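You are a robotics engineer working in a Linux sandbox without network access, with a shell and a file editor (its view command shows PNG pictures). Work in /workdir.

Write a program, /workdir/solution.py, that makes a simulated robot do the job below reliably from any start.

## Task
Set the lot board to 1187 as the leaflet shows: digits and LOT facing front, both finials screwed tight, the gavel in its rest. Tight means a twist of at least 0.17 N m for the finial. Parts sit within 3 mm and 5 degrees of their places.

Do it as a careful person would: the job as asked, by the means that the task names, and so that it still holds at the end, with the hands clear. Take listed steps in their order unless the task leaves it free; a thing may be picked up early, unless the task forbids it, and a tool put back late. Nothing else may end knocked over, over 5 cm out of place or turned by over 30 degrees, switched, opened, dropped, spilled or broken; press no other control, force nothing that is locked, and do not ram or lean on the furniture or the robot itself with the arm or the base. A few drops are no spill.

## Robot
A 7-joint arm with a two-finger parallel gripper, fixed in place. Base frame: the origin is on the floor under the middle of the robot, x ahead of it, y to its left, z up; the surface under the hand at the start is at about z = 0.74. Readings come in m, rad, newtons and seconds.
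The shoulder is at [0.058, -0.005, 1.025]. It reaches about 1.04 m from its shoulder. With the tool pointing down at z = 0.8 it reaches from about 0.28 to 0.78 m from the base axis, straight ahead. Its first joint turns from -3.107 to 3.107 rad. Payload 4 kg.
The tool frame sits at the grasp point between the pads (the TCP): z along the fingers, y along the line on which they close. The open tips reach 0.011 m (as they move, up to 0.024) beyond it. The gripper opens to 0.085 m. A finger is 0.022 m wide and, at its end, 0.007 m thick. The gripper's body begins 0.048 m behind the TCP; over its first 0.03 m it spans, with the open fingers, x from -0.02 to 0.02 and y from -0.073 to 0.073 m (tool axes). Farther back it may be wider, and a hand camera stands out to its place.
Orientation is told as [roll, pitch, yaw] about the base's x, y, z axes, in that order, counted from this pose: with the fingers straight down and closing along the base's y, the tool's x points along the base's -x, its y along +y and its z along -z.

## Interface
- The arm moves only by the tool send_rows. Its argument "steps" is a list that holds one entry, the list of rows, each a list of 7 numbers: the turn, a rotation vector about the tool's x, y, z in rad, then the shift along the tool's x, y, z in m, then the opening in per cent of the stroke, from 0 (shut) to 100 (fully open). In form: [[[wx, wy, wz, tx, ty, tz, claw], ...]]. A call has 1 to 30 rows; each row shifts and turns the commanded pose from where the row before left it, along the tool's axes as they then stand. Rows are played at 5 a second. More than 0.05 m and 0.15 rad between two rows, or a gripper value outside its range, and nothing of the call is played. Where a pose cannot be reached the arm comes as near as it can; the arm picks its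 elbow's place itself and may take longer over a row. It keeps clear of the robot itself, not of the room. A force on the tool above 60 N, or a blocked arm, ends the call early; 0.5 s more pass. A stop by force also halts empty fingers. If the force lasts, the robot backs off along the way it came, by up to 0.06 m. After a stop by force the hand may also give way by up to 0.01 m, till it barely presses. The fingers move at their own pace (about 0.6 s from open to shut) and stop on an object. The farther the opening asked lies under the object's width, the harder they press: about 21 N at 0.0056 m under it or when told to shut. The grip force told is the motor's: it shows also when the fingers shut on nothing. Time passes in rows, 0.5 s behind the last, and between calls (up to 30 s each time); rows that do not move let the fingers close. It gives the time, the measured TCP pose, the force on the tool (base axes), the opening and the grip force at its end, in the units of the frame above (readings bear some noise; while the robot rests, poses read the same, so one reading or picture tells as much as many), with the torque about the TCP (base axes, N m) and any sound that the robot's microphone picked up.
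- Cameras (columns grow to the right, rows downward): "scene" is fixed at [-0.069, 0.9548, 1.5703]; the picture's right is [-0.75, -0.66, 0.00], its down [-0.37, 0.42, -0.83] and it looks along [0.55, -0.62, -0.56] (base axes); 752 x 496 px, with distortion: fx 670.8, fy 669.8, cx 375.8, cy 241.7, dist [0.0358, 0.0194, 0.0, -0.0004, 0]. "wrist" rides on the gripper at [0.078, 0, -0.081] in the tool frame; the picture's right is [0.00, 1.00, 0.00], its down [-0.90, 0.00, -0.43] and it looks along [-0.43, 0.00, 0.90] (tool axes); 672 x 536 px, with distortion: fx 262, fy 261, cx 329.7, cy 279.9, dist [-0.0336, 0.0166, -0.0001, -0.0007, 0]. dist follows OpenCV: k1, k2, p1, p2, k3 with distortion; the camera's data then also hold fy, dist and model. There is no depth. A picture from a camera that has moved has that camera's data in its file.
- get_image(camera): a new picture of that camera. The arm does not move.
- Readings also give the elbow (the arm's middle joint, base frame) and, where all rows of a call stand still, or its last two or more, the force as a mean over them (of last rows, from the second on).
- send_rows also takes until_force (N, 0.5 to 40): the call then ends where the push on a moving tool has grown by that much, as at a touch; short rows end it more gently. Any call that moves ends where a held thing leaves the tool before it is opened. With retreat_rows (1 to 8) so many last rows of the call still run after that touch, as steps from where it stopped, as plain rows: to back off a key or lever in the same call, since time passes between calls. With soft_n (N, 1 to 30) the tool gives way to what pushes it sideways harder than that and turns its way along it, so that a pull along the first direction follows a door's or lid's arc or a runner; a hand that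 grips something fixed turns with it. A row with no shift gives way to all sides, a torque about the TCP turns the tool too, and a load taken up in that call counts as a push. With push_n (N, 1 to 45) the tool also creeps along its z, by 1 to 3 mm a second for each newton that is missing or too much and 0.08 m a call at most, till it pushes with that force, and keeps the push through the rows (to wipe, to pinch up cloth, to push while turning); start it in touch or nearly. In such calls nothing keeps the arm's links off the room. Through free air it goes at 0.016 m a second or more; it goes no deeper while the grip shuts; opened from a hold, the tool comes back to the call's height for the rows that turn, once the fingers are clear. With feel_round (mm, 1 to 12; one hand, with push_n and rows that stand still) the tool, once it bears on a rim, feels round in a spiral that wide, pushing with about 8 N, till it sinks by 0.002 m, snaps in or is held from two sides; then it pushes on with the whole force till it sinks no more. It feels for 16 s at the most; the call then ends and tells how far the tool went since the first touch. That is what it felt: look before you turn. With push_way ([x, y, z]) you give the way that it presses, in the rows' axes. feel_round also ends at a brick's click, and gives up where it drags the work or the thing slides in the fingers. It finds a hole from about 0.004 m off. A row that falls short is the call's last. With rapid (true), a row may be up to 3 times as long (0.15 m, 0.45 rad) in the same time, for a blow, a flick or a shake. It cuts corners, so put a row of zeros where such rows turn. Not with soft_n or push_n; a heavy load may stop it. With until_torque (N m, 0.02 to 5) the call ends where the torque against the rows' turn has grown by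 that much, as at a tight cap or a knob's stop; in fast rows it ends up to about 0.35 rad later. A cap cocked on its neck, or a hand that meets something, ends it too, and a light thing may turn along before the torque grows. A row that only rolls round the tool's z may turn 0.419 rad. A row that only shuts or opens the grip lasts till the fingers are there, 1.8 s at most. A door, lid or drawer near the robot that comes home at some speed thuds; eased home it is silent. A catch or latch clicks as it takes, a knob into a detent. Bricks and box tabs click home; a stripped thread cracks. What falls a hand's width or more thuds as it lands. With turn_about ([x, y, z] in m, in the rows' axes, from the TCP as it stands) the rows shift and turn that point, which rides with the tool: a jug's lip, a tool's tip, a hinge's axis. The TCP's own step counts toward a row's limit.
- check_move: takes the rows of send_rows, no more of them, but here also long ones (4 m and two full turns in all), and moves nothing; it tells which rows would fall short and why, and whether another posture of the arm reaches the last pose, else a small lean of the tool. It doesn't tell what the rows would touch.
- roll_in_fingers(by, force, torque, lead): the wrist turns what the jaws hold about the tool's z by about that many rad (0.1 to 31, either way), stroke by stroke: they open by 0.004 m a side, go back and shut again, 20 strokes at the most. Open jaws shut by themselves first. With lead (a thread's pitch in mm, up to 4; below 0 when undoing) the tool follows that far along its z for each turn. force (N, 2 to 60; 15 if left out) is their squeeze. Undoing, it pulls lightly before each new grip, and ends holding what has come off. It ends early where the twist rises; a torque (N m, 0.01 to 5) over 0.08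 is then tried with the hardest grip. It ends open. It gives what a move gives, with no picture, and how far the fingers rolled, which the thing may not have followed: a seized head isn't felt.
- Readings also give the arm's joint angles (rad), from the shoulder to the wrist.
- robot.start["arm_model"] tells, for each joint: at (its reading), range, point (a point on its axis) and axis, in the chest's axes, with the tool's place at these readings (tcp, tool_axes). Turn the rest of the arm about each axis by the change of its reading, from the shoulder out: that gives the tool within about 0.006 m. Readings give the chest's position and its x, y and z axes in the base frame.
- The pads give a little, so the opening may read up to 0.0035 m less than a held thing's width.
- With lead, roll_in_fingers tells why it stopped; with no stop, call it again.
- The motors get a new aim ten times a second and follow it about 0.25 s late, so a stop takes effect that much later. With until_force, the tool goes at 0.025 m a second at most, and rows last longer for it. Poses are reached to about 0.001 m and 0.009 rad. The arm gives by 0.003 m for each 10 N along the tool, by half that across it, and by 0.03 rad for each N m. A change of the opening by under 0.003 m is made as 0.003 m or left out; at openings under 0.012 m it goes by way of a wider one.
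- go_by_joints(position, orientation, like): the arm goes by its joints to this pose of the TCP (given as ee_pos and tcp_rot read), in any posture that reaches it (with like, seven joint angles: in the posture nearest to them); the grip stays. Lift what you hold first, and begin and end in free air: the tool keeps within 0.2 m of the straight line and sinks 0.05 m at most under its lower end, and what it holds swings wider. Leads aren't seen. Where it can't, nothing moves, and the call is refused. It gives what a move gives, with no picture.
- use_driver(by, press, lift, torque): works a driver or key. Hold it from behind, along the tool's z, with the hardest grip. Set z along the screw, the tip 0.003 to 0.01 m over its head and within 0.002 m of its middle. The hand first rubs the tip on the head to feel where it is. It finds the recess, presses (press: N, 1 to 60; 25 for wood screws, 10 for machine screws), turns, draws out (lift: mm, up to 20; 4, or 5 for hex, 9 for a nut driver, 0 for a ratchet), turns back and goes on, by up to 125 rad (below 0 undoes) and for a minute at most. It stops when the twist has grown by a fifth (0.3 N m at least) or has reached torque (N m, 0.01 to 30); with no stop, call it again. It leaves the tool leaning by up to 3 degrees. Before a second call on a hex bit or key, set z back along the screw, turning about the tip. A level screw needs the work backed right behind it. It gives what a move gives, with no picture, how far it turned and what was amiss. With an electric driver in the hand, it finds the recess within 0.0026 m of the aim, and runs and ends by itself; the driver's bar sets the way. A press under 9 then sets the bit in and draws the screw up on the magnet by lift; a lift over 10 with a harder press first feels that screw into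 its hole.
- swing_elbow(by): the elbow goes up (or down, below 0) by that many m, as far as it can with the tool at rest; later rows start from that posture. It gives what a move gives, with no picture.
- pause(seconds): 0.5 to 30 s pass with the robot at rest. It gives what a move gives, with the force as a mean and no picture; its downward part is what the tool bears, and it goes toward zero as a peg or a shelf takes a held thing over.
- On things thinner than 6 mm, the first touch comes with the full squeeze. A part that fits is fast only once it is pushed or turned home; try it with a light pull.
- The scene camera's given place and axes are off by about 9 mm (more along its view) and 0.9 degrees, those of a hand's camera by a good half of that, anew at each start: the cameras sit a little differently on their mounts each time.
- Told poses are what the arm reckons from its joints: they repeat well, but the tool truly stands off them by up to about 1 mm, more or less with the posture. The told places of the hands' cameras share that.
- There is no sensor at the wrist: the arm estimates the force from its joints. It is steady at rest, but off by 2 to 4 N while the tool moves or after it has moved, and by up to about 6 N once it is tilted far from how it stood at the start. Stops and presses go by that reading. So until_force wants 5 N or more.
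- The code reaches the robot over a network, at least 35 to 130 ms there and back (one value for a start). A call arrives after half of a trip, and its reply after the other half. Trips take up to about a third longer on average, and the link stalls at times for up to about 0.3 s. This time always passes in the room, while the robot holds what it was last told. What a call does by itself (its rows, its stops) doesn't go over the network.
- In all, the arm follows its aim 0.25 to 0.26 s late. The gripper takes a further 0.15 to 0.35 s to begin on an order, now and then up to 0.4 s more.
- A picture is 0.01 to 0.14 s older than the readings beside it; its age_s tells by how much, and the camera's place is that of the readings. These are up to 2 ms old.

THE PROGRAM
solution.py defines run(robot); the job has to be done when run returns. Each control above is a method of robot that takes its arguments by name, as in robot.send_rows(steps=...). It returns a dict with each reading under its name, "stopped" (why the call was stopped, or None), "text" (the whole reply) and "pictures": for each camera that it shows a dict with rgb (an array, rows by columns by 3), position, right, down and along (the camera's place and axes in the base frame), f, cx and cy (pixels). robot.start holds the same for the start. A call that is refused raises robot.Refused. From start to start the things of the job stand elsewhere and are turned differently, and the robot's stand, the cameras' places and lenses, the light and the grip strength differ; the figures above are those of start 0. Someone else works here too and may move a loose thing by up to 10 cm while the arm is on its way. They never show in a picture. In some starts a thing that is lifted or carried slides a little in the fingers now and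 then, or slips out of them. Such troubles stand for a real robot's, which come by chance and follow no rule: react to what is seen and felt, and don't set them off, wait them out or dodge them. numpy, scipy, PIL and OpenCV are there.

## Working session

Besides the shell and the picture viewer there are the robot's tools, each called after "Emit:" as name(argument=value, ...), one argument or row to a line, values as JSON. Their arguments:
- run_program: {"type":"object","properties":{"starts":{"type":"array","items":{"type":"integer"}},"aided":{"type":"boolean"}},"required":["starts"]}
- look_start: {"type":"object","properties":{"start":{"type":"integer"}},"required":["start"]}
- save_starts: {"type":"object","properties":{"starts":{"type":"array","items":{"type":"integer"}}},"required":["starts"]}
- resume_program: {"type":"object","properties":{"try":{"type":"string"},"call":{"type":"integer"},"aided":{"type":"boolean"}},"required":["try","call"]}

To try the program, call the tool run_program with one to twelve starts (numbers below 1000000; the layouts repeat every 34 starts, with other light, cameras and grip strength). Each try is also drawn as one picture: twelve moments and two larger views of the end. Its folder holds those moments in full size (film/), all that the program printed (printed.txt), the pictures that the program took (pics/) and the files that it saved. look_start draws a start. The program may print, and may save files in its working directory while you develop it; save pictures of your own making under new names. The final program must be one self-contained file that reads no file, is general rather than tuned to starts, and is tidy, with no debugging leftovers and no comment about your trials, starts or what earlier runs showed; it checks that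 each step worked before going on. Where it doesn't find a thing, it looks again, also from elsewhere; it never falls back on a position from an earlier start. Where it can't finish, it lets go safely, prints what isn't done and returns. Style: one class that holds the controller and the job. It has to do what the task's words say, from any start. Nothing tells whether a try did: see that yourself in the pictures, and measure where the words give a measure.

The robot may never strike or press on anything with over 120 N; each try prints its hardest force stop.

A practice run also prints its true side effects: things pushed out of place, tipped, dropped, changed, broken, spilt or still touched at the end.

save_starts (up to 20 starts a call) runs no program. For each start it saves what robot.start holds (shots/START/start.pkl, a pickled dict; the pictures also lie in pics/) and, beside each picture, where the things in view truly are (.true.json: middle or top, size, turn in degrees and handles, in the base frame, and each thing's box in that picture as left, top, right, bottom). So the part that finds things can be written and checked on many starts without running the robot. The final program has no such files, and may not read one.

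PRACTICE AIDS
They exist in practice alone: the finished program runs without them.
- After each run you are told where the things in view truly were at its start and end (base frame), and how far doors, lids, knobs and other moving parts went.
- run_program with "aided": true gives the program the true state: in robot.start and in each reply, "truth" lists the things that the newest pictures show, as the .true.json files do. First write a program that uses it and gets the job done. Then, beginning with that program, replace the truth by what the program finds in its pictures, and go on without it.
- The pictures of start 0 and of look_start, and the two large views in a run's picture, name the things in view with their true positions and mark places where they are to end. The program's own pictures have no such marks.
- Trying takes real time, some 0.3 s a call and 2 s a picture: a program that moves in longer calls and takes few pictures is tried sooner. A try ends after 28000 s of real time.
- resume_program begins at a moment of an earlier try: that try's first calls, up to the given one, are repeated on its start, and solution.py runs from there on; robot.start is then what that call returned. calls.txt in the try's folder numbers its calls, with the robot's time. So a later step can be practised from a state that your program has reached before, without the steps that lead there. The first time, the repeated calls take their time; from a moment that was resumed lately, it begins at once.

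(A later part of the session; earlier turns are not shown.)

```bash
cd /workdir && cat src/c_search.py src/d_planning.py
```

```text
# Searching for things.

QUARTER = np.pi / 2
ON_TABLE = np.array([0.01, 0.01, 1e-5, 1e-5, 1e-5, 0.3])
ANY_WAY = np.array([0.005, 0.005, 0.004, 0.15, 0.15, 0.2])
FLIPS = [frame(turn=np.pi * axis) for axis in (0 * X, Z, X, Y)]
CELL = 0.002
CELLS = np.stack(np.meshgrid(np.arange(0.24, 1.0, CELL), np.arange(-0.6, 0.66, CELL)), -1)

# For each kind: how many there are, their tint, and the ways in which they rest. Each way has
# a pose, two heights (mm) that cut through the part, and the number of headings to try.
STOCK = {
    "board": (1, RED, [(resting("board", 0 * X), (12, 22), 72)]),
    "leaflet": (1, WHITE, [(resting("leaflet", 0 * X), (2, 8), 36)]),
    "tile": (6, WHITE, [(resting("tile", 0 * X, 0.008), (30, 74), 36),
                        (resting("tile", 0 * X), (10, 66), 36),
                        (resting("tile", QUARTER * X), (10, 42), 36),
                        (resting("tile", QUARTER * Y), (3, 9), 24),
                        (resting("tile", QUARTER * Y, 0.024), (27, 33), 24)]),
    "rail": (1, RED, [(resting("rail", 0 * X), (12, 28), 90), (resting("rail", QUARTER * Y), (10, 24), 90)]),
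    "gavel": (1, WOOD, [(resting("gavel", 0.055 * X), (11, 15), 90)]),
    "finial": (2, BRASS, [(resting("finial", 0 * X), (6, 12), 1),
                          (resting("finial", QUARTER * X), (10, 14), 12),
                          (resting("finial", 0 * X, 0.024), (30, 36), 1),
                          (resting("finial", QUARTER * X, 0.024), (34, 38), 12)]),
}


def at_height(flat, height):
    return np.dstack([flat, np.full(flat.shape[:2], height)])


def tint_chart(views, covers, tint, height):
    """A chart of the table: how far the views agree that there is this tint at this height."""
    total, count = 0, 0.5
    for view, (tops, tints) in zip(views, covers):
        pixels = project(view, at_height(CELLS, height))[0]
        hidden = cv2.dilate(((tops > height + 0.004) | (tints == tint)).astype(np.float32), np.ones((3, 3)))
        weight = (1 - sample(hidden, pixels / 4)) * within(view, pixels, 2)
        filled = cv2.morphologyEx(view.tints[tint], cv2.MORPH_CLOSE, np.ones((5, 5)))
        total, count = total + weight * sample(filled, pixels) / 255, count + weight
    return ((total / count) ** 2).astype(np.float32)


def stencil(kind, pose, heights):
    """A filter that answers to the cross-section of a thing that stands at this pose."""
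    span = max(length(part.points).max() for part in MODELS[kind]) + 0.015
    steps = np.arange(-round(span / CELL), round(span / CELL) + 1) * CELL
    flat = np.stack(np.meshgrid(steps, steps), -1)
    cuts = [carry(inverse(pose), at_height(flat, height)) for height in heights]
    outside = np.max([depth_in(MODELS[kind], cut) for cut in cuts], 0)
    inner, ring = outside < 0, (outside > 0.003) & (outside < 0.011)
    if kind == "leaflet":
        inner, ring = inner & (cuts[0][..., 0] < 0.025), ring & (cuts[0][..., 0] < 0.015)
    return (inner / inner.sum() - ring / ring.sum()).astype(np.float32)


def guesses(kind, views, things):
    """Poses at which a thing of this kind might be, each with a score."""
    count, tint, rests = STOCK[kind]
    covers = []
    for view in views:
        pixels = pixel_grid(view, 4)
        depth, tints, _ = cast(view, things, pixels)
        covers.append((np.where(tints == NOTHING, 0, view.camera[2, 3] + depth * rays(view, pixels)[..., 2]), tints))
    for pose, heights, headings in rests:
        heights = TABLE + np.array(heights) * MM
        chart = np.min([tint_chart(views, covers, tint, height) for height in heights], 0)
        kernel = stencil(kind, pose, heights)
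        best, heading = np.zeros_like(chart), np.zeros_like(chart)
        for angle in np.arange(headings) * 2 * np.pi / headings:
            spin = cv2.getRotationMatrix2D((len(kernel) // 2,) * 2, -np.degrees(angle), 1)
            score = cv2.filter2D(chart, -1, cv2.warpAffine(kernel, spin, kernel.shape), borderType=cv2.BORDER_CONSTANT)
            heading[score > best] = angle
            best = np.maximum(best, score)
        for _ in range(count + 2):
            peak = np.unravel_index(best.argmax(), best.shape)
            if best[peak] < 0.1:
                break
            yield best[peak], frame((*CELLS[peak], 0), Z * heading[peak]) @ pose
            best[length(CELLS - CELLS[peak]) < 0.025] = 0


def best_fit(kind, poses, views, others, slack, reach, axes=np.eye(3)):
    """Fits a thing from each of the poses; gives the best belief and its pose."""
    results = []
    for pose in poses:
        trial = thing(kind, pose)
        fit(trial, views, others, slack, reach, axes)
        results.append((belief(trial, views, others), trial.pose))
    return max(results, key=lambda result: result[0])


def overlaps(item, other):
    middles = carry(inverse(other.pose) @ item.pose, [part.middle for part in item.solids])
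    return (depth_in(other.solids, middles) < 0).any() or length(item.pose[:3, 3] - other.pose[:3, 3]) < 0.022


def search(kind, views, things):
    """The things of a kind that the views show and that are not yet among the known ones."""
    missing = STOCK[kind][0] - sum(item.kind == kind for item in things)
    if missing <= 0:
        return []
    ranked, found = [], []
    for score, pose in guesses(kind, views, things):
        poses = [pose, pose @ FLIPS[1]] if kind == "board" else [pose]
        trust, pose = best_fit(kind, poses, views, things, ON_TABLE, 8)
        ranked.append((trust + 0.3 * score, thing(kind, pose)))
    for trust, item in sorted(ranked, key=lambda entry: -entry[0]):
        if trust > 0.35 and len(found) < missing and not any(overlaps(item, other) for other in things + found):
            found.append(item)
    return found


def face_pixels(view, item, others, pose, x, ys, zs):
    """A grid on the front face of a thing at this pose: its pixels, which of them show, and
    how squarely and closely the view sees it."""
    y, z = np.meshgrid(ys, zs)
    pixels = project(view, carry(pose, np.dstack([np.full(y.shape, x), y, z]) * MM))[0]
    eye = carry(inverse(pose), view.camera[:3, 3]) - X * x * MM
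    shows = within(view, pixels, 2) & (cast(view, [item, *others], pixels)[2] == 0)
    return pixels, shows, max(-eye[0], 0) / length(eye) ** 3 * (shows.mean() > 0.5)


def read_tile(tile, views, others):
    """Names a tile by its digit, and turns its frame so that the digit is upright in front."""
    readings = []
    for flip in FLIPS:
        scores, total = dict.fromkeys(DIGITS, 0.0), 1.0
        for view in views:
            pixels, shows, weight = face_pixels(view, tile, others, tile.pose @ flip, -5,
                                                15 - 3 * np.arange(11), 19.5 - 3 * np.arange(13))
            if weight > 0:
                seen = cv2.GaussianBlur(sample(view.rgb, pixels).mean(-1), (0, 0), 0.5)[shows]
                seen, total = seen - seen.mean(), total + weight
                for digit, glyph in DIGITS.items():
                    glyph = cv2.GaussianBlur(glyph, (0, 0), 0.6)[shows]
                    glyph = glyph - glyph.mean()
                    scores[digit] += weight * seen @ glyph / length(glyph) / np.hypot(length(seen), 60)
        upright = (tile.pose @ flip)[2, 2]
        readings += [(score / total + 0.05 * upright, digit, flip) for digit, score in scores.items()]
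    tile.clarity, digit, flip = max(readings, key=lambda reading: reading[0])
    tile.digit = digit if tile.clarity > 0.45 else None
    if tile.digit:
        tile.pose = tile.pose @ flip


def read_rail(rail, views, others):
    """Turns the rail's frame so that the brass plate is in front."""
    shares = []
    for flip in FLIPS[:2]:
        brass, total = 0.5, 1.0
        for view in views:
            pixels, shows, weight = face_pixels(view, rail, others, rail.pose @ flip, -13,
                                                np.linspace(-46, 46, 24), np.linspace(-8, 8, 5))
            if weight > 0:
                brass += weight * (1 - sample(view.tints[RED], pixels)[shows].mean() / 255)
                total += weight
        shares.append(brass / total)
    rail.clarity = abs(shares[0] - shares[1])
    rail.pose = rail.pose @ FLIPS[np.argmax(shares)]


# The arm's reach and the hand's room. A stance is [x, y, z, yaw, lean about x, lean about y].

DOWN = frame(turn=np.pi * Y)
SHOULDER = np.array([0.06, 0, 1.025])
UPPER_ARM, FOREARM, WRIST = 0.42, 0.3145, 0.3095
BACK_WALL, RIGHT_WALL = 0.95, -0.57


def pose_of(stance):
    return frame(stance[:3], (*stance[4:], 0)) @ frame(turn=Z * stance[3]) @ DOWN


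def wrist_of(pose):
    """With the elbow up: how far the arm is stretched, how far the wrist is bent, and the
    hand's roll, which the last joint allows between -2 pi and 0."""
    arm = pose[:3, 3] - WRIST * pose[:3, 2] - SHOULDER
    stretch, bearing = length(arm), np.arctan2(arm[1], arm[0])
    rise = np.arcsin(arm[2] / stretch) - np.arccos(
        min(1, (stretch ** 2 + FOREARM ** 2 - UPPER_ARM ** 2) / (2 * stretch * FOREARM)))
    forearm = np.array([np.cos(bearing) * np.cos(rise), np.sin(bearing) * np.cos(rise), np.sin(rise)]) @ pose[:3, :3]
    return stretch, np.arccos(forearm[2]), -(np.arctan2(forearm[1], -forearm[0]) % (2 * np.pi))


def in_reach(pose, spare=0.0):
    stretch, bend, roll = wrist_of(pose)
    return 0.3 < stretch < 0.726 - spare and 0.4 < bend < 1.97 and abs(roll + np.pi) < np.pi - 0.3 - 20 * spare


def stance_of(pose, near=None):
    """Of the yaws that differ by whole turns this takes the one nearest to near, or else the
    one that the last joint allows."""
    axis = np.cross(pose[:3, 2], Z)
    lean = axis / np.sinc(np.arccos(np.clip(-pose[2, 2], -1, 1)) / np.pi)
    upright = frame(turn=-lean) @ pose @ DOWN
    yaw = np.arctan2(upright[1, 0], upright[0, 0])
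    if near is None:
        near = np.arctan2(pose[1, 3], pose[0, 3]) + wrist_of(pose)[2]
    return np.array([*pose[:3, 3], near + (yaw - near + np.pi) % (2 * np.pi) - np.pi, *lean[:2]])


def between(start, end, step, turn):
    """Stances on the way from start to end, both included."""
    gap = end - start
    count = max(length(gap[:3]) / step, (abs(gap[3]) + length(gap[4:])) / turn, 1)
    return np.linspace(start, end, int(np.ceil(count)) + 1)


def backed(pose, distance):
    return pose @ frame(-Z * distance)


def skin(solids, spacing):
    """Points that cover the surface of solids."""
    points = [part.points for part in solids]
    for part in solids:
        for corners in part.points[ConvexHull(part.points).simplices]:
            count = int(length(corners - np.roll(corners, 1, 0)).max() / spacing * 1.5) + 2
            a, b = np.tril_indices(count)
            points.append(np.column_stack([count - 1 - a, a - b, b]) / (count - 1) @ corners)
    points = np.vstack(points)
    return points[np.unique(np.round(points / spacing), axis=0, return_index=True)[1]]


@functools.cache
def hand_skin(opening):
    """Points on the hand, and the distance that each should keep from things."""
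    parts = hand_model(opening)
    points = np.vstack([skin(parts[k:k + 2], 0.005) for k in (0, 3)]
                       + [skin([parts[2], parts[5]], 0.009), skin(parts[6:], 0.016)])
    return points, np.interp(-points[:, 2], (0.015, 0.09), (0.003, 0.012))


@functools.cache
def part_skin(kind):
    return skin(MODELS[kind], 0.006)


def clearance(points, things):
    """How far points keep from the table, the walls and things; at most 0.04."""
    gap = np.min([points[:, 2] - TABLE + 0.0015, BACK_WALL - points[:, 0], points[:, 1] - RIGHT_WALL], 0).clip(None, 0.04)
    for item in things:
        local = carry(inverse(item.pose), points)
        low, high = bounds(item.kind)
        near = np.flatnonzero(((local > low - 0.04) & (local < high + 0.04)).all(1))
        if len(near):
            gap[near] = np.minimum(gap[near], depth_in(item.solids, local[near]))
    return gap


@functools.cache
def bounds(kind):
    points = np.vstack([part.points for part in MODELS[kind]])
    return points.min(0), points.max(0)


# Grasps: the tool's pose in the part's frame.

def grasp(tip, across, slant, width, cost):
    """The fingers close along across, their tips at tip (mm). The wrist stands over the part's
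    z, turned by slant degrees about the closing line."""
    pose = frame(np.array(tip) * MM, abs(across) * np.radians(slant))
    pose[:3, :3] = pose[:3, :3] @ np.column_stack([np.cross(Z, across), across, -Z])
    return Record(tool=backed(pose, fingertip(width * MM) * MM), width=width * MM, cost=cost)


def gavel_grasp(along, slant):
    """The handle is round, so the wrist may lean to the front, away from the rail."""
    way = grasp((0, -along, -6), X, 0, 11, abs(slant - 19) / 10 + (along - 38) / 10)
    way.tool = frame(turn=-Y * np.radians(slant)) @ way.tool
    return way


GRASPS = {
    "tile": [grasp((0, slant / 10, 7 + abs(slant) / 10), side * X, slant, 10, abs(slant) / 15)
             for slant in range(-32, 33, 8) for side in (1, -1)]
    + [grasp((face * x, 0, 14), side * Y, -face * slant, 46, 3)
       for slant, x in ((0, 0), (45, -4), (60, -2.5), (90, 3)) for face in (1, -1) for side in (1, -1)],
    "rail": [grasp((0, side * y, -5), side * X, slant, 26, abs(slant) / 12 + (y - 30) / 25)
             for y in (30, 55) for slant in range(-24, 25, 12) for side in (1, -1)],
    "gavel": [gavel_grasp(along, slant) for along in (38, 48) for slant in (19, 26, 12, 0, -19)],
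    "finial": [grasp((0, -y, z - 7), side * X, slant, 23.5, slant / 15) for side in (1, -1)
               for slant, y, z in ((0, 0, 2.5), (12, -4, 4.7), (24, -6, 7), (45, -2, 5), (55, -3.5, 6),
                                   (65, -5, 6.5), (78, -7.5, 7), (90, -9.7, 7), (102, -7.5, 5), (114, -5.5, 4))],
}


def likenesses(kind, pose):
    """The poses that mean the same: a finial is alike all round its axis."""
    if kind != "finial":
        return [pose]
    level = frame(turn=Z * np.arctan2(-pose[2, 0], pose[2, 1])) if abs(pose[2, 2]) < 0.99 else np.eye(4)
    return [pose @ level @ frame(turn=Z * k * np.pi / 6) for k in range(12)]


def awkwardness(tool):
    stance = stance_of(tool)
    return 0.3 * abs(stance[3] + np.pi / 2) + length(stance[4:]) + 20 * max(0, wrist_of(tool)[0] - 0.7)
```

```bash
cd /workdir && cat src/e_job.py
```

```text
# The job.

TWIST = 0.25
HOME = np.array([0.4, 0.1, 1.09, -np.pi / 2, 0, 0])
HOME_JOINTS = [0.2, 0.2, 0, 1.5, 0, 1.4, 1.35]
SURVEYS = [
    [(x, y, 1.09, -np.pi / 2, 0, 0) for x, y in ((0.36, 0.16), (0.36, 0.4), (0.5, 0.4), (0.62, 0.16),
                                                  (0.64, -0.08), (0.56, -0.32), (0.36, -0.32), (0.36, -0.08))],
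    [(x, y, 1.07, -2.3, 0, 0) for x, y in ((0.33, 0.05), (0.33, 0.3), (0.45, 0.45), (0.58, 0.28),
                                           (0.66, 0.05), (0.62, -0.2), (0.48, -0.4), (0.33, -0.22))],
]
BOARD_SLACK = np.array([0.003, 0.003, 0.0007, 1e-5, 1e-5, 0.01])
SEAT_SLACK = np.array([0.002, 0.002, 0.006, 0.03, 0.03, 0.03])
HAND_SLACK = np.array([0.0012, 0.0003, 0.004, 0.005, 0.03, 0.005])
CAMERA_SLACK = np.array([0.004, 0.004, 0.007, 0.008, 0.008, 0.008])
LAST_LOOK = 0.055


class Setback(Exception):
    """Something went otherwise than planned, so the job takes stock before it goes on."""


def task(name, kind, seat, entry, engaged, digit=None):
    """One part's step: its seat on the board, the height over the seat at which it meets its
    guides, and the height under which it may be let go (mm)."""
    return Record(name=name, kind=kind, digit=digit, seat=frame(np.array(seat) * MM),
                  entry=entry * MM, engaged=engaged * MM, part=None, done=False)


class LotBoardJob:
    """Moves the arm, keeps track of the things on the table and works through the leaflet."""

    def __init__(self, robot):
        self.robot = robot
        self.reading = robot.start
        self.stance = stance_of(self.tool())
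        self.opening = 0.085
        self.mounts = []
        self.fault = np.eye(4)
        self.things = []
        self.board = None
        self.held = None
        self.steps = [task(f"tile {k + 1} of {NUMBER}", "tile", (ROW, y, 59), 40, 30, digit)
                      for k, (y, digit) in enumerate(zip(SLOTS, NUMBER))]
        self.steps.append(task("header rail", "rail", (ROW, 0, 110), 41, 30))
        self.steps += [task(f"{side} finial", "finial", (ROW, y, 138), 5, 2.2)
                       for side, y in zip(("left", "right"), STUDS)]
        self.steps.append(task("gavel", "gavel", (-28, 85, 41.4), 13, 6))

    # Moving.

    def tool(self):
        turn = Rotation.from_euler("xyz", self.reading["tcp_rot"]).as_rotvec()
        return frame(self.reading["ee_pos"], turn) @ DOWN

    def move(self, goal, step=0.04, turn=0.12, **stops):
        """Goes straight to a stance and tells whether it got there."""
        way = between(self.stance, goal, step, turn)
        poses = [pose_of(stance) for stance in way]
        rows = [[*map(float, turn_of(change)), *map(float, change[:3, 3]), self.opening / 0.085 * 100]
                for change in (inverse(a) @ b for a, b in zip(poses, poses[1:]))]
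        for first in range(0, len(rows), 30):
            self.reading = self.robot.send_rows(steps=[rows[first:first + 30]], **stops)
            self.stance = way[min(first + 30, len(rows))]
            reached = stance_of(self.tool(), self.stance[3])
            off, twisted = length((reached - self.stance).reshape(2, 3))
            if self.reading["stopped"] or off > 0.002 or twisted > 0.015:
                self.stance = reached
            self.check_grip()
            if self.reading["stopped"] or off > 0.008 or twisted > 0.06:
                return False
        return True

    def go(self, pose, **how):
        return self.move(stance_of(pose, self.stance[3]), **how)

    def set_fingers(self, opening):
        if opening != self.opening:
            self.opening = opening
            self.reading = self.robot.send_rows(steps=[[[0, 0, 0, 0, 0, 0, opening / 0.085 * 100]]])

    def check_grip(self):
        if self.held and self.reading["gripper_width"] < self.held.width - 0.004:
            self.held = None
            raise Setback("the part slipped out of the fingers")

    def go_home(self):
        """Brings the arm over the table in its usual posture, elbow up."""
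        if self.stance[2] < 1.0:
            self.move(self.raised(self.stance, 0.24))
        self.reading = self.robot.go_by_joints(position=HOME[:3].tolist(), orientation=[0, 0, HOME[3]], like=HOME_JOINTS)
        self.stance = stance_of(self.tool())

    # Planning moves.

    def others(self, item=None):
        return [other for other in self.things if other is not item]

    def body(self, tool, opening=None):
        """Points on the hand and on what it holds, with the distance that each should keep."""
        points, margin = hand_skin(round(opening or self.reading["gripper_width"], 3))
        if self.held and opening is None:
            extra = carry(self.held.grip, part_skin(self.held.part.kind))
            points, margin = np.vstack([points, extra]), np.append(margin, np.full(len(extra), 0.004))
        return carry(tool, points), margin

    def room(self, tool, opening=None, apart_from=None):
        """What the hand has to spare at a pose, beyond its margins."""
        points, margin = self.body(tool, opening)
        return (clearance(points, self.others(apart_from)) - margin).min()

    def raised(self, stance, height):
        """The stance lifted till all is this high over the table, and drawn in to stay in reach."""
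        stance = stance.copy()
        stance[2] += max(0, TABLE + height - self.body(pose_of(stance))[0][:, 2].min())
        for _ in range(30):
            if wrist_of(pose_of(stance))[0] > 0.722:
                stance[:2] *= 0.985
        return stance

    def routes(self, goal):
        start = self.stance
        if length(goal[:2] - start[:2]) < 0.05 and length(goal[3:] - start[3:]) < 0.3:
            yield [goal]
        for height in (0.1, 0.19, 0.24, 0.3):
            yield [self.raised(start, height), self.raised(goal, height), goal]
        for height in (0.19, 0.3):
            first, last = self.raised(start, height), self.raised(goal, height)
            front = [np.r_[0.42, stance[1] * 0.6, stance[2], stance[3], 0, 0] for stance in (first, last)]
            yield [first, *(self.raised(stance, height) for stance in front), last, goal]

    def travel(self, pose):
        """Takes the hand to a pose by a way that is in reach and clear of all known things."""
        goal = stance_of(pose)
        ends = [(end[:3, 3], min(self.room(end), 0.012) - 0.002) for end in (pose_of(self.stance), pose)]

        def is_clear(stance):
            tool = pose_of(stance)
            needed = min(0.015, *(spare + 0.08 * length(place - stance[:3]) for place, spare in ends))
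            return in_reach(tool, -0.005) and self.room(tool) >= needed

        for route in self.routes(goal):
            legs = [leg for leg in zip([self.stance, *route], route) if abs(leg[0] - leg[1]).max() > 1e-4]
            if all(is_clear(stance) for leg in legs for stance in between(*leg, 0.015, 0.08)[1:]):
                if not all(self.move(end, step=0.03 if self.held else 0.04) for _, end in legs):
                    raise Setback("the arm was stopped on its way")
                return
        raise Setback("there is no clear way for the hand")

    # Looking.

    def look(self):
        picture = self.robot.get_image(camera="wrist")["pictures"]["wrist"]
        mount = inverse(self.tool()) @ camera_pose(picture)
        self.mounts.append([*mount[:3, 3], *turn_of(mount)])
        mount = frame(*np.median(self.mounts, 0).reshape(2, 3))
        return make_view(picture, mount, self.fault, self.reading["gripper_width"])

    def viewpoint(self, target, way, yaws, distances):
        """A pose from which the camera, lying that way from the target, has it in plain view."""
        mount = frame(*np.median(self.mounts, 0).reshape(2, 3))
        outward = np.cross(target * (1, 1, 0), Z)[:2] / length(target[:2])
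        for distance, lean, yaw in itertools.product(distances, (0, 0.3, 0.55), yaws):
            tool = pose_of(np.r_[0, 0, 0, yaw, lean * outward])
            tool[:3, 3] = target + distance * way - carry(tool, mount[:3, 3])
            across, down, _ = (seen := carry(inverse(tool @ mount), target)) / seen[2]
            if abs(across) < 0.75 and -0.75 < down < 0.02 and in_reach(tool, 0.004) and self.room(tool) > 0.012:
                return tool
        return None

    def look_around(self, part, count):
        """Pictures of a part from close by and from different sides, its front first."""
        target, views, used = part.pose[:3, 3], [], []
        front = np.arctan2(-part.pose[1, 0], -part.pose[0, 0]) if part.kind in ("tile", "rail") else np.pi
        for slope, bearing in itertools.product((0.55, 0.3, 0.1), front + np.array([0, 3.1, 1, -1, 2, -2])):
            way = np.array([np.sin(slope) * np.cos(bearing), np.sin(slope) * np.sin(bearing), np.cos(slope)])
            line = target + np.outer(np.arange(0.03, 0.2, 0.004), way)
            if len(views) < count and all(way @ other < 0.94 for other in used) \
                    and clearance(line, self.others(part)).min() > 0.008:
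                tool = self.viewpoint(target, way, (-1.57, -0.9, -2.3), (0.2, 0.25, 0.31))
                if tool is not None:
                    self.travel(tool)
                    views.append(self.look())
                    used.append(way)
        return views

    def survey(self, round_):
        views = []
        self.set_fingers(0.085)
        for stance in SURVEYS[round_ % len(SURVEYS)]:
            self.travel(pose_of(np.array(stance)))
            views.append(self.look())
        return views

    def calibrate(self, views):
        """Finds the camera's true place on the hand from pictures of the board."""
        middle = carry(self.board.pose, (0.01, 0, 0.04))
        self.fault = self.fault @ fit(self.board, views, [], ON_TABLE, 12, camera_slack=CAMERA_SLACK)
        self.things += search("leaflet", views, self.things)
        for yaw in (-0.45, -1.57, -2.6, -3.7, -4.7):
            way = np.array([-0.2 * np.cos(yaw) - 0.1, -0.2 * np.sin(yaw), 1])
            tool = self.viewpoint(middle, way / length(way), (yaw,), (0.27, 0.32))
            if tool is not None:
                self.travel(tool)
                views.append(self.look())
        self.fault = self.fault @ fit(self.board, views, self.others(self.board), ON_TABLE, 5, camera_slack=CAMERA_SLACK)

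    def refit_board(self, views, others):
        trust, pose = best_fit("board", [self.board.pose], views, others, BOARD_SLACK, 5)
        if trust < 0.3:
            raise Setback("the board is not where it was")
        self.place_board(pose)

    def place_board(self, pose):
        self.board.pose = pose
        for item in self.things:
            if item.seat is not None:
                item.pose = pose @ item.seat

    def take_stock(self, round_):
        """Surveys the table, forgets what is no longer there and searches for what is missing."""
        views = self.survey(round_)
        for item in [item for item in self.things if item.kind in STOCK and item.seat is None]:
            trust, pose = best_fit(item.kind, [item.pose], views, self.others(item), ON_TABLE, 4)
            if trust < 0.35:
                self.things = [other for other in self.things if length(other.pose[:3, 3] - item.pose[:3, 3]) > 0.005]
            elif item is self.board:
                self.place_board(pose)
        if not any(item is self.board for item in self.things):
            found = search("board", views, [item for item in self.things if item.kind == "leaflet"])
            if not found:
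                raise Setback("the board is not to be seen")
            first_time, self.board = self.board is None, found[0]
            self.things.append(self.board)
            self.place_board(self.board.pose)
            if first_time:
                self.calibrate(views)
        for kind in STOCK:
            found = search(kind, views, self.things)
            self.things += found
            self.things += [thing("holder", item.pose) for item in found
                            if kind == "tile" and abs(item.pose[2, 3] - TABLE - 0.043) < 0.002]
            for item in found:
                self.read(item, views)

    def read(self, part, views):
        if part.kind == "tile":
            read_tile(part, views, self.others(part))
        elif part.kind == "rail":
            read_rail(part, views, self.others(part))

    def study(self, part):
        """Makes sure from close by how a part lies and which way it faces."""
        views, others, poses = self.look_around(part, 2), self.others(part), [part.pose]
        if part.kind == "finial":
            floor = 0.024 * (part.pose[2, 3] > TABLE + 0.025)
            centre = carry(part.pose, Z * 0.005) * (1, 1, 0)
            poses += [frame(centre) @ resting("finial", 0 * X, floor)]
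            poses += [frame(centre, Z * k * np.pi / 4) @ resting("finial", QUARTER * X, floor) @ frame(-Z * 0.005)
                      for k in range(8)]
        trust, pose = best_fit(part.kind, poses, views, others, ON_TABLE, 8)
        free_trust, free_pose = best_fit(part.kind, [pose], views, others, ANY_WAY, 8)
        if free_trust > trust + 0.12:
            trust, pose = free_trust, free_pose
        if trust < 0.35:
            self.things = others
            raise Setback(f"the {part.kind} is not where it was")
        part.pose = pose
        self.read(part, views)

    def choose(self, step):
        """The part for a step, seen afresh."""
        loose = [item for item in self.things if item.kind == step.kind and item.seat is None]
        loose.sort(key=lambda item: (item.digit != step.digit, item.clarity * (item.digit != step.digit),
                                     length(item.pose[:2, 3])))
        for part in loose:
            self.study(part)
            if part.digit == step.digit and (part.kind != "rail" or part.clarity > 0.2):
                return part
        raise Setback(f"the {step.name} is not to be seen")

    # Planning grasps.

    def can_work(self, tool, width, gap, part):
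        """Whether the hand can come to a pose, close there, and leave again."""
        return all(in_reach(pose, 0.003) for pose in (tool, backed(tool, LAST_LOOK), shifted(tool, Z * 0.04))) \
            and all(self.room(pose, opening, part) >= 0 for pose, opening in (
                (tool, width), (tool, width + gap), (backed(tool, 0.025), width + gap),
                (backed(tool, LAST_LOOK), width + gap), (shifted(tool, Z * 0.03), width)))

    def free_spots(self, part):
        """Places on the table in front of the robot, the roomiest first."""
        spots = np.array(list(itertools.product(np.arange(0.38, 0.56, 0.03), np.arange(-0.3, 0.36, 0.04))))
        taken = np.vstack([carry(item.pose, part_skin(item.kind)[::7])[:, :2] for item in self.others(part)])
        space = np.array([length(taken - spot).min() for spot in spots])
        return spots[np.argsort(0.15 * length(spots - (0.46, 0)) - space.clip(None, 0.13))]

    def rests(self, part, turns):
        """Poses at which the part could be put down on the table, turned in one of these ways."""
        for spot, turn, heading in itertools.product(self.free_spots(part)[:9:2], turns, sorted(range(-5, 7), key=abs)):
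            pose = frame((*spot, 0), Z * heading * np.pi / 6) @ resting(part.kind, turn)
            if clearance(shifted_points(part.kind, pose), self.others(part)).min() > 0.02:
                yield pose

    def holds(self, part, pose, gap):
        """The ways to take the part at this pose, the easiest first."""
        options = [(way, like) for way in GRASPS[part.kind] for like in likenesses(part.kind, pose)
                   if (like @ way.tool)[2, 2] < -0.45 and abs((like @ way.tool)[2, 1]) < 0.5]
        if part.kind == "finial":
            options = [(way, like) for way, like in options if abs(like[2, 0]) < 0.1]
        options.sort(key=lambda option: option[0].cost + awkwardness(option[1] @ option[0].tool))
        return [(way, like) for way, like in options if self.can_work(like @ way.tool, way.width, gap, part)]

    def plan(self, part, step):
        """How to take the part and where to bring it: to its seat, or else to a place on the
        table where it can be taken better."""
        seats = likenesses(part.kind, step.seat)
        upright = [-X * tilt for tilt in (0, 0.2, 0.4)] if part.kind == "finial" else [0 * X]
        choices = [(way, like, gap) for gap in (0.018, 0.01) for way, like in self.holds(part, part.pose, gap)]
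        for way, like, gap in choices:
            for seat in sorted(seats, key=lambda seat: awkwardness(self.board.pose @ seat @ way.tool)):
                tool = self.board.pose @ seat @ way.tool
                if tool[2, 2] < -0.82 and in_reach(shifted(tool, Z * (step.entry + 0.025))) \
                        and self.can_work(tool, way.width, 0.01, part):
                    return Record(way=way, pose=like, gap=gap, seat=seat, rest=None)
        for way, like, gap in choices:
            for rest in self.rests(part, upright):
                if (rest @ way.tool)[2, 2] < -0.5 and self.can_work(rest @ way.tool, way.width, 0.012, part):
                    return Record(way=way, pose=like, gap=gap, seat=None, rest=rest)
        for way, like, gap in choices:
            for rest in self.rests(part, [attitude(like)]):
                if self.can_work(rest @ way.tool, way.width, 0.012, part):
                    return Record(way=way, pose=like, gap=gap, seat=None, rest=rest)
        raise Setback(f"there is no way to take the {step.name}")

    # Handling parts.

    def pick(self, part, plan):
        way, part.pose = plan.way, plan.pose
        self.set_fingers(way.width + plan.gap)
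        self.travel(backed(part.pose @ way.tool, LAST_LOOK))
        trust, pose = best_fit(part.kind, [part.pose], [self.look()], self.others(part), ON_TABLE * 0.3, 10)
        if trust < 0.35 or length(pose[:3, 3] - part.pose[:3, 3]) > 0.006:
            self.things = self.others(part)
            raise Setback(f"the {part.kind} has moved")
        part.pose = pose
        tool = pose @ way.tool
        self.go(backed(tool, 0.035))
        if not self.go(tool, step=0.004, until_force=9):
            self.go(backed(tool, LAST_LOOK), step=0.01)
            raise Setback(f"the fingers met something beside the {part.kind}")
        self.set_fingers(0)
        self.things = self.others(part)
        if abs(self.reading["gripper_width"] - way.width) > 0.004:
            self.let_go(way.width + plan.gap)
            raise Setback(f"the fingers missed the {part.kind}")
        self.held = Record(part=part, width=way.width, grip=inverse(way.tool))
        self.go(shifted(tool, Z * 0.025), step=0.005)
        for height in (0.09, 0.065, 0.04):
            if in_reach(shifted(tool, Z * height)) and self.room(shifted(tool, Z * height)) > 0 or height == 0.04:
                self.go(shifted(tool, Z * height), step=0.015)
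                break

    def measure_grip(self, view):
        """Finds how the part sits in the fingers; it may have slid."""
        tool, part = view.hand.pose, self.held.part
        starts = [shifted(tool @ self.held.grip, -Z * slide) for slide in (0, 0.005, 0.011)]
        results = [best_fit(part.kind, [start], [view], self.things, HAND_SLACK, 8, tool[:3, :3]) for start in starts]
        trust, part.pose = next(result for result in results if result[0] >= max(r[0] for r in results) - 0.05)
        if trust < 0.25:
            raise Setback(f"the {part.kind} can't be made out in the fingers")
        self.held.grip = inverse(tool) @ part.pose

    def let_go(self, opening):
        """Opens the fingers and draws them back along their length."""
        self.held = None
        self.set_fingers(opening)
        self.go(backed(pose_of(self.stance), LAST_LOOK), step=0.01)

    def put_down(self, rest):
        part, width = self.held.part, self.held.width
        self.travel(shifted(rest, Z * 0.035) @ inverse(self.held.grip))
        try:
            self.measure_grip(self.look())
        except Setback as setback:
            print(f"Putting it down by touch: {setback}.")
        tool = rest @ inverse(self.held.grip)
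        self.go(shifted(tool, Z * 0.012), step=0.01, until_force=9)
        self.go(shifted(tool, -Z * 0.0005), step=0.0015, until_force=6)
        self.let_go(width + 0.012)
        part.pose = rest
        self.things.append(part)

    def insert(self, step, seat):
        """Lowers the held part into its seat and lets it go."""
        part, width = self.held.part, self.held.width
        self.travel(shifted(self.board.pose @ seat, Z * (step.entry + 0.025)) @ inverse(self.held.grip))
        for attempt in range(5):
            for look in range(4):
                view = self.look()
                self.measure_grip(view)
                if look == 0:
                    self.refit_board([view], [part, *self.others(self.board)])
                aim = shifted(self.board.pose @ seat, Z * (step.entry + 0.004)) @ inverse(self.held.grip)
                error = stance_of(aim, self.stance[3]) - stance_of(view.hand.pose, self.stance[3])
                if length(error[:2]) < 0.0006 and abs(error[2]) < 0.002 and length(error[3:]) < 0.012:
                    break
                if self.room(aim, width) < -0.004:
                    raise Setback(f"the {step.name} sits askew in the fingers")
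                self.move(self.stance + error, step=0.008, turn=0.05, until_force=9)
            self.move(self.stance - np.r_[Z * (step.entry + 0.004), 0, 0, 0],
                      step=0.001 if step.entry < 0.02 else 0.002, until_force=8)
            if (self.tool() @ self.held.grip)[2, 3] - (self.board.pose @ seat)[2, 3] < step.engaged:
                self.let_go(width + 0.012)
                return
            self.move(self.stance + np.r_[Z * 0.028, 0, 0, 0], step=0.005)
        raise Setback(f"the {step.name} won't go in")

    def inspect(self, step, part, seat):
        """Looks at a part that should be in its seat; gives how far it is from there."""
        views = [self.look()]
        self.things.append(part)
        part.pose = self.board.pose @ seat
        self.refit_board(views, self.others(self.board))
        starts = [shifted(self.board.pose @ seat, Z * height) for height in (0, step.entry / 4, step.entry / 2)]
        trust, part.pose = best_fit(part.kind, starts, views, self.others(part), SEAT_SLACK, 6)
        if trust < 0.25:
            self.things = self.others(part)
            raise Setback(f"the {step.name} is not in its seat")
        return inverse(self.board.pose @ seat) @ part.pose

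    def tighten(self, step):
        """Screws a finial down from where it rests on its stud."""
        part, way = step.part, GRASPS["finial"][0]
        self.set_fingers(way.width + 0.012)
        tool = self.board.pose @ step.seat @ way.tool
        self.things = self.others(part)
        self.travel(backed(tool, 0.035))
        self.go(tool, step=0.004, until_force=9)
        for _ in range(6):
            self.reading = self.robot.roll_in_fingers(by=20, lead=1.0, torque=TWIST)
            if "twist" in self.reading["text"]:
                break
        self.stance = stance_of(self.tool())
        self.opening = None
        self.let_go(way.width + 0.016)
        self.travel(backed(tool, LAST_LOOK))
        part.seat = shifted(step.seat, -Z * 0.006)
        off = self.inspect(step, part, part.seat)
        if abs(off[2, 3]) > 0.002:
            raise Setback(f"the {step.name} is not down")

    def carry_out(self, step):
        if step.part is None:
            part = self.choose(step)
            for _ in range(4):
                plan = self.plan(part, step)
                self.pick(part, plan)
                if plan.rest is None:
                    break
                self.put_down(plan.rest)
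                self.study(part)
            else:
                raise Setback(f"the {step.name} can't be taken the right way")
            self.insert(step, plan.seat)
            off = self.inspect(step, part, plan.seat)
            if length(off[:3, 3]) > 0.003 or off[2, 2] < np.cos(0.08):
                raise Setback(f"the {step.name} is not home")
            step.part, part.seat = part, step.seat
            self.place_board(self.board.pose)
        if step.kind == "finial":
            self.tighten(step)
        step.done = True

    def free_hand(self):
        """Puts down what the hand still holds."""
        if self.held:
            part, grip = self.held.part, inverse(self.held.grip)
            for rest in self.rests(part, [attitude(self.tool() @ self.held.grip)]):
                if self.can_work(rest @ grip, self.held.width, 0.012, part):
                    self.put_down(rest)
                    return

    def run(self):
        self.go_home()
        for round_ in range(8):
            try:
                self.free_hand()
                self.take_stock(round_)
                for step in self.steps:
                    if not step.done:
                        self.carry_out(step)
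                        print(f"Done: {step.name}.")
                break
            except Setback as setback:
                print(f"Taking stock again: {setback}.")
        self.travel(pose_of(HOME))
        for step in self.steps:
            if not step.done:
                print(f"Not done: {step.name}.")


def attitude(pose):
    """How a part is tilted, whatever its heading."""
    up = pose[2, :3]
    axis = np.cross(up, Z)
    return axis / max(length(axis), 1e-9) * np.arccos(np.clip(up[2], -1, 1))


def shifted_points(kind, pose):
    return carry(pose, part_skin(kind)) * (1, 1, 0) + Z * (TABLE + 0.022)


def run(robot):
    LotBoardJob(robot).run()
```

```bash
cd /workdir && cat dev/tail.py dev/lab.py dev/mk.sh; ls runs shots | head -80
```

```text
import pickle as _pk, time as _tm, traceback as _tb, sys as _sys
np.set_printoptions(precision=2, suppress=True, linewidth=200)
_LOG = open("log.txt", "w", buffering=1)
def _log(*a): print(*a, file=_LOG)
def _six(T): return np.r_[T[:3, 3] * 1000, np.degrees(turn_of(T))].round(1)
class _Rec:
    def __init__(s, robot):
        s.r = robot; s.start = robot.start; s.Refused = robot.Refused; s.n = 0; s.truth = None
        s.f = open("replies.pkl", "wb"); _pk.dump({k: v for k, v in robot.start.items() if k != "truth"}, s.f)
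    def __getattr__(s, name):
        def call(**k):
            try: r = getattr(s.r, name)(**k)
            except s.Refused as e:
                _log("REFUSED", name, e); _pk.dump((name, str(e)), s.f); raise
            s.n += 1
            d = dict(r)
            if name == "get_image":
                d["pictures"] = {c: dict(p, rgb=cv2.imencode(".png", p["rgb"])[1]) for c, p in r["pictures"].items()}
                s.truth = r.get("truth")
            _pk.dump((name, d), s.f); s.f.flush()
            known = ('time', 'ee_pos', 'tcp_rot', 'ft_force', 'moment', 'gripper_width', 'finger_force', 'joint', 'elbow', 'chest', 'truth', 'mean f', 'taken', 'pictures')
            x = ' | '.join(l for l in r['text'].split('\n') if not l.startswith(known))
            if name != "get_image" and (x or name != "send_rows"): _log("   #%d" % s.n, name, x[:260], r.get("ft_force"), r.get("moment"), r.get("gripper_width"))
            r = dict(r); r.pop("truth", None)
            return r
        return call
_best_fit = best_fit
_ROBOT = None
def best_fit(kind, poses, views, others, slack, reach, axes=np.eye(3)):
    t, p = _best_fit(kind, poses, views, others, slack, reach, axes)
    who = _sys._getframe(1).f_code.co_name
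    if who != "search":
        tr = ""
        T = [u for u in (_ROBOT.truth or []) if kind in u["name"] and "holder" not in u["name"]]
        if T and kind != "leaflet":
            c = carry(p, {"finial": (0, 0, .009), "gavel": (0, -.0905, 0), "board": (0, 0, .068)}.get(kind, (0, 0, 0)))
            u = min(T, key=lambda u: length(c - u["centre"])); tr = "ERR %s yaw %s tilt %s" % (((c - u["centre"]) * 1000).round(1), u["yaw"], u["tilt"])
        _log("      fit #%d %s %s %.2f" % (_ROBOT.n, who, kind, t), _six(p), "d", _six(inverse(poses[0]) @ p), tr)
    return t, p
def _wrap(name, show):
    f = getattr(LotBoardJob, name)
    def g(self, *a, **k):
        try: r = f(self, *a, **k)
        except Setback as e:
            if not getattr(e, "seen", 0): _log("SETBACK #%d in" % _ROBOT.n, name, e); e.seen = 1
            raise
        show(self, r, *a, **k); return r
    setattr(LotBoardJob, name, g)
def _move(s, r, goal, **k):
    if "until_force" in k or not r: _log("      move #%d" % _ROBOT.n, r, (goal[:3] * 1000).round(1), "err", ((stance_of(s.tool(), goal[3]) - goal) * 1000).round(1), s.reading["ft_force"], s.reading["gripper_width"])
_wrap("move", _move)
_wrap("take_stock", lambda s, r, *a: [_log("  stock #%d" % _ROBOT.n, t.kind, t.digit, round(t.clarity, 2), _six(t.pose)) for t in s.things if t.kind != "holder" and t.seat is None])
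_wrap("calibrate", lambda s, r, v: _log("calibrated", len(v), _six(s.fault), _six(s.board.pose)))
_wrap("study", lambda s, r, p: _log("  studied #%d" % _ROBOT.n, p.kind, p.digit, round(p.clarity, 2), _six(p.pose)))
_wrap("plan", lambda s, r, p, st: _log("  plan", st.name, "grasp", (r.way.tool[:3, 3] * 1000).round(0), r.way.tool[:3, 2], "gap", r.gap, "at", stance_of(r.pose @ r.way.tool), "to", "seat" if r.rest is None else "rest", stance_of((s.board.pose @ r.seat if r.rest is None else r.rest) @ r.way.tool)))
_wrap("pick", lambda s, r, *a: _log("  picked #%d" % _ROBOT.n, s.reading["gripper_width"], s.reading["finger_force"]))
_wrap("carry_out", lambda s, r, st: _log("DONE #%d" % _ROBOT.n, st.name, "t", s.reading["time"], "real", round(_tm.time() - _T0)))
for _n in ("travel", "choose", "insert", "inspect", "tighten", "put_down", "measure_grip", "refit_board", "free_hand"): _wrap(_n, lambda *a, **k: None)
_T0 = _tm.time()
def run(robot):
    global _ROBOT
    _ROBOT = _Rec(robot)
    try: LotBoardJob(_ROBOT).run()
    except Exception:
        _log(_tb.format_exc()); print(_tb.format_exc()[-300:])
import sys,pickle,glob,time,json; import numpy as np, cv2
import types
def build(files):
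    return ''.join(open('/workdir/src/'+f).read() for f in files)
import os
S=types.ModuleType('S'); exec(compile(build(sorted(f for f in os.listdir('/workdir/src') if f.endswith('.py'))),'core','exec'),S.__dict__)
globals().update({k:v for k,v in S.__dict__.items() if not k.startswith('__')})
np.set_printoptions(precision=2,suppress=True,linewidth=170)
R0=np.diag([-1.,1,-1])
def toolpose(r):
    T=np.eye(4); T[:3,:3]=Rotation.from_euler('xyz',r['tcp_rot']).as_matrix()@R0; T[:3,3]=r['ee_pos']; return T
def mount_of(s):
    r=pickle.load(open(f'/workdir/shots/{s%34}/start.pkl','rb')); return inverse(toolpose(r))@camera_pose(r['pictures']['wrist'])
MOUNT=frame((.077,0,-.081),np.radians([-19.99,-19.99,88.37]))
def lv(f,fault=np.eye(4),w=None):
    r=pickle.load(open(f,'rb'))
    if w is None: w=r.get('reading',r).get('gripper_width',0.085)
    v=make_view(r['pictures']['wrist'],MOUNT,fault,w); v.truth=r.get('truth'); return v
def overlay(v,items,others=(),k=2,box=None,gam=0.7,hand=False,pad=15):
    P=[]
    for it in items:
        pts,n,t=outline(v,it,[o for o in [*items,*others] if o is not it])
        if len(pts):
            px=project(v,carry(it.pose,pts))[0]; off,cl=find_edges(v,px,n,t,2); P+=[(p,c*(abs(o)<1.2)) for p,c,o in zip(px,cl,off)]
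    if box=='auto':
        a=np.array([p for p,c in P]) if P else np.array([[300,250.]]); box=(*np.maximum(a.min(0)-pad,0).astype(int),*np.minimum(a.max(0)+pad,(672,536)).astype(int))
    x0,y0,x1,y1=box or (0,0,672,536)
    if k>50: k=max(1,min(14,k/max(x1-x0,y1-y0)))
    im=cv2.resize((255*(v.rgb[y0:y1,x0:x1,::-1]/255)**gam).astype(np.uint8),None,fx=k,fy=k,interpolation=cv2.INTER_CUBIC)
    f=lambda p:tuple(np.round((p-(x0,y0)+0.5)*k-0.5).astype(int).tolist())
    for p,c in P: cv2.circle(im,f(p),1,(0,255,0) if c>0.3 else (255,0,255),-1)
    if hand:
        for s in v.hand.solids:
            for e in s.ends:
                q,d=project(v,carry(v.hand.pose,e))
                if d.min()>0.01: cv2.line(im,f(q[0]),f(q[1]),(255,255,0),1)
    return im
def sheet(ims,n,f='/tmp/v/a.jpg'):
    h=max(i.shape[0] for i in ims);w=max(i.shape[1] for i in ims)
    ims=[np.pad(i,((0,h-i.shape[0]+3),(0,w-i.shape[1]+3),(0,0))) for i in ims]
    while len(ims)%n: ims.append(ims[0]*0)
    cv2.imwrite(f,np.vstack([np.hstack(ims[i:i+n]) for i in range(0,len(ims),n)]),[1,90])
def six(T): return np.r_[T[:3,3]*1000,np.degrees(turn_of(T))]
LAY=pickle.load(open('/workdir/dev/layouts.pkl','rb'))
def tr(s,name): return [t for t in LAY[s%34] if name in t['name']]
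FLAT=np.array([.02,.02,1e-5,1e-5,1e-5,.2]); CAM=np.array([.004]*3+[.008]*3)
def shapefit(make,par,jobs,sig=None,cam=True,spans=(4,3,2,2),verbose=True):
    """make(par)->list of (points_mm,tint); jobs: list of dict(item,views,others,slack). Camera fault per job."""
    from scipy.optimize import least_squares
    keys=list(par); x0=np.array([par[k] for k in keys],float); x=x0.copy(); sig=np.array([(sig or {}).get(k,3.) for k in keys])
    for span in spans:
        parts=make(dict(zip(keys,x))); solids=[solid(p,t) for p,t in parts]; M=[]
        for ji,j in enumerate(jobs):
            it=j['item']; it.solids=solids
            for v in j['views']:
                pts,n,t=outline(v,it,j.get('others',[]))
                if not len(pts): continue
                px=project(v,carry(it.pose,pts))[0]; off,cl=find_edges(v,px,n,t,span); q=px+n*off[:,None]
                own=np.argmin([abs((pts@s.planes[:,:3].T+s.planes[:,3]).max(1))+(t!=s.tint) for s in solids],0)
                for k in set(own):
                    m=(own==k)&(cl>0.2)
                    if m.any(): M.append((ji,v,k,q[m],np.sqrt(cl[m])))
        nj=len(jobs); per=12 if cam else 6
        def res(y):
            P=[np.asarray(p,float)*MM for p,t in make(dict(zip(keys,y)))]; o=[]; e=y[len(keys):].reshape(nj,per)
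            T=[frame(j['item'].pose[:3,3]+a[:3]*MM,a[3:6]*.01)@shifted(j['item'].pose,-j['item'].pose[:3,3]) for j,a in zip(jobs,e)]
            C=[frame(a[6:9]*MM,a[9:]*.01) if cam else np.eye(4) for a in e]; cache={}
            for ji,v,k,q,w in M:
                if (ji,id(v)) not in cache: cache[ji,id(v)]=inverse(v.camera@C[ji])@T[ji]
                s=carry(cache[ji,id(v)],P[k]); px=s[:,:2]/np.maximum(s[:,2:],.005)*v.focus+v.centre
                eq=ConvexHull(px).equations; o.append((q@eq[:,:2].T+eq[:,2]).max(1)*w)
            return np.concatenate(o),T,C
        y=np.r_[x,np.zeros(nj*per)]; S_=np.r_[sig,np.concatenate([np.r_[j['slack'][:3]/MM,j['slack'][3:]*100,[5]*3+[1]*3][:per] for j in jobs])]; y0=np.r_[x0,np.zeros(nj*per)]
        r=res(y)[0]; J=np.array([(res(y+0.02*d)[0]-r)/0.02 for d in np.eye(len(y))]).T; dy=0*y
        for tol in (span*.6,span*.4,span*.25,span*.2,span*.2):
            w=1/(1+((r+J@dy)/tol)**2)**2; dy=np.linalg.solve(J.T@(J*w[:,None])+np.diag(S_**-2.),-J.T@(r*w)-(y-y0)/S_**2)
        y+=dy; x=y[:len(keys)]; r,T,C=res(y)
        for j,t,c in zip(jobs,T,C):
            j['item'].pose=t; j['fault']=j.get('fault',np.eye(4))@c
            for v in j['views']: v.camera=v.camera@c
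        if verbose: print(span,len(r),np.median(abs(r)).round(3))
    sd=np.sqrt(np.diag(np.linalg.inv(J.T@(J*w[:,None])+np.diag(S_**-2.))))
    print(', '.join(f'{k} {a:.2f}±{b:.2f}' for k,a,b in zip(keys,x,sd)))
    solids=[solid(p,t) for p,t in make(dict(zip(keys,x)))]
    for j in jobs: j['item'].solids=solids
    return dict(zip(keys,x))

KIND={'lot board':'board','header rail':'rail','finial':'finial','gavel':'gavel','tile holder':'holder','leaflet':'leaflet'}
def from_truth(t):
    n=t['name']; k='tile' if n.startswith('number') else KIND.get(n)
    if not k: return None
    T=frame(t['centre'],(0,0,np.radians(t['yaw']+90)))
    if k in('board','holder'): T[2,3]=TABLE
    if k=='leaflet': T[2,3]=TABLE; T=T@frame((-.0965,0,0))
    if k=='gavel': T=T@frame((0,.0905,0.004),(0.04,0,0))
    if k=='finial': T=T@frame(turn=(np.radians(t['tilt']),0,0))@frame((0,0,-.009))
    a=thing(k,T); a.name=n; return a
def scene(T): return [x for x in map(from_truth,T) if x]
def replies(run):
    f=open(f'/workdir/runs/{run}/replies.pkl','rb'); R=[('start',pickle.load(f))]
    while True:
        try: R.append(pickle.load(f))
        except EOFError: return R
def fault_of(run):
    import re
    l=[l for l in open(f'/workdir/runs/{run}/log.txt') if l.startswith('calibrated')]
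    if not l: return np.eye(4)
    a=np.array(re.findall(r'\[(.*?)\]',l[0])[0].split(),float); return frame(a[:3]*MM,np.radians(a[3:]))
def rview(R,n,fault=np.eye(4)):
    d=R[n][1]; p=dict(d['pictures']['wrist']); p['rgb']=cv2.imdecode(p['rgb'],1)
    w=next(r[1]['gripper_width'] for r in R[n::-1] if isinstance(r[1],dict) and 'gripper_width' in r[1])
    v=make_view(p,MOUNT,fault,w); v.truth=d.get('truth'); v.n=n; return v
def rviews(R,a,b,fault=np.eye(4)): return [rview(R,n,fault) for n in range(a,min(b+1,len(R))) if R[n][0]=='get_image']
def tintim(v): return np.dstack([v.tints[WHITE],np.maximum(v.tints[BRASS],v.tints[WOOD]//2),v.tints[RED]])
#!/bin/sh
cd /workdir; cat src/*.py > solution.py; [ "$1" = final ] || cat dev/tail.py >> solution.py; python3 -m py_compile solution.py && wc -l solution.py
runs:
002_start1
004_start8
005_start8
006_start8
007_start14
007_start20
007_start24
007_start27
007_start3
007_start32
007_start33
007_start6
008_start3
008_start8

shots:
0
1
10
11
12
13
14
15
16
17
18
19
2
20
21
22
23
24
25
26
27
28
29
3
30
31
32
33
4
5
6
7
8
9
```

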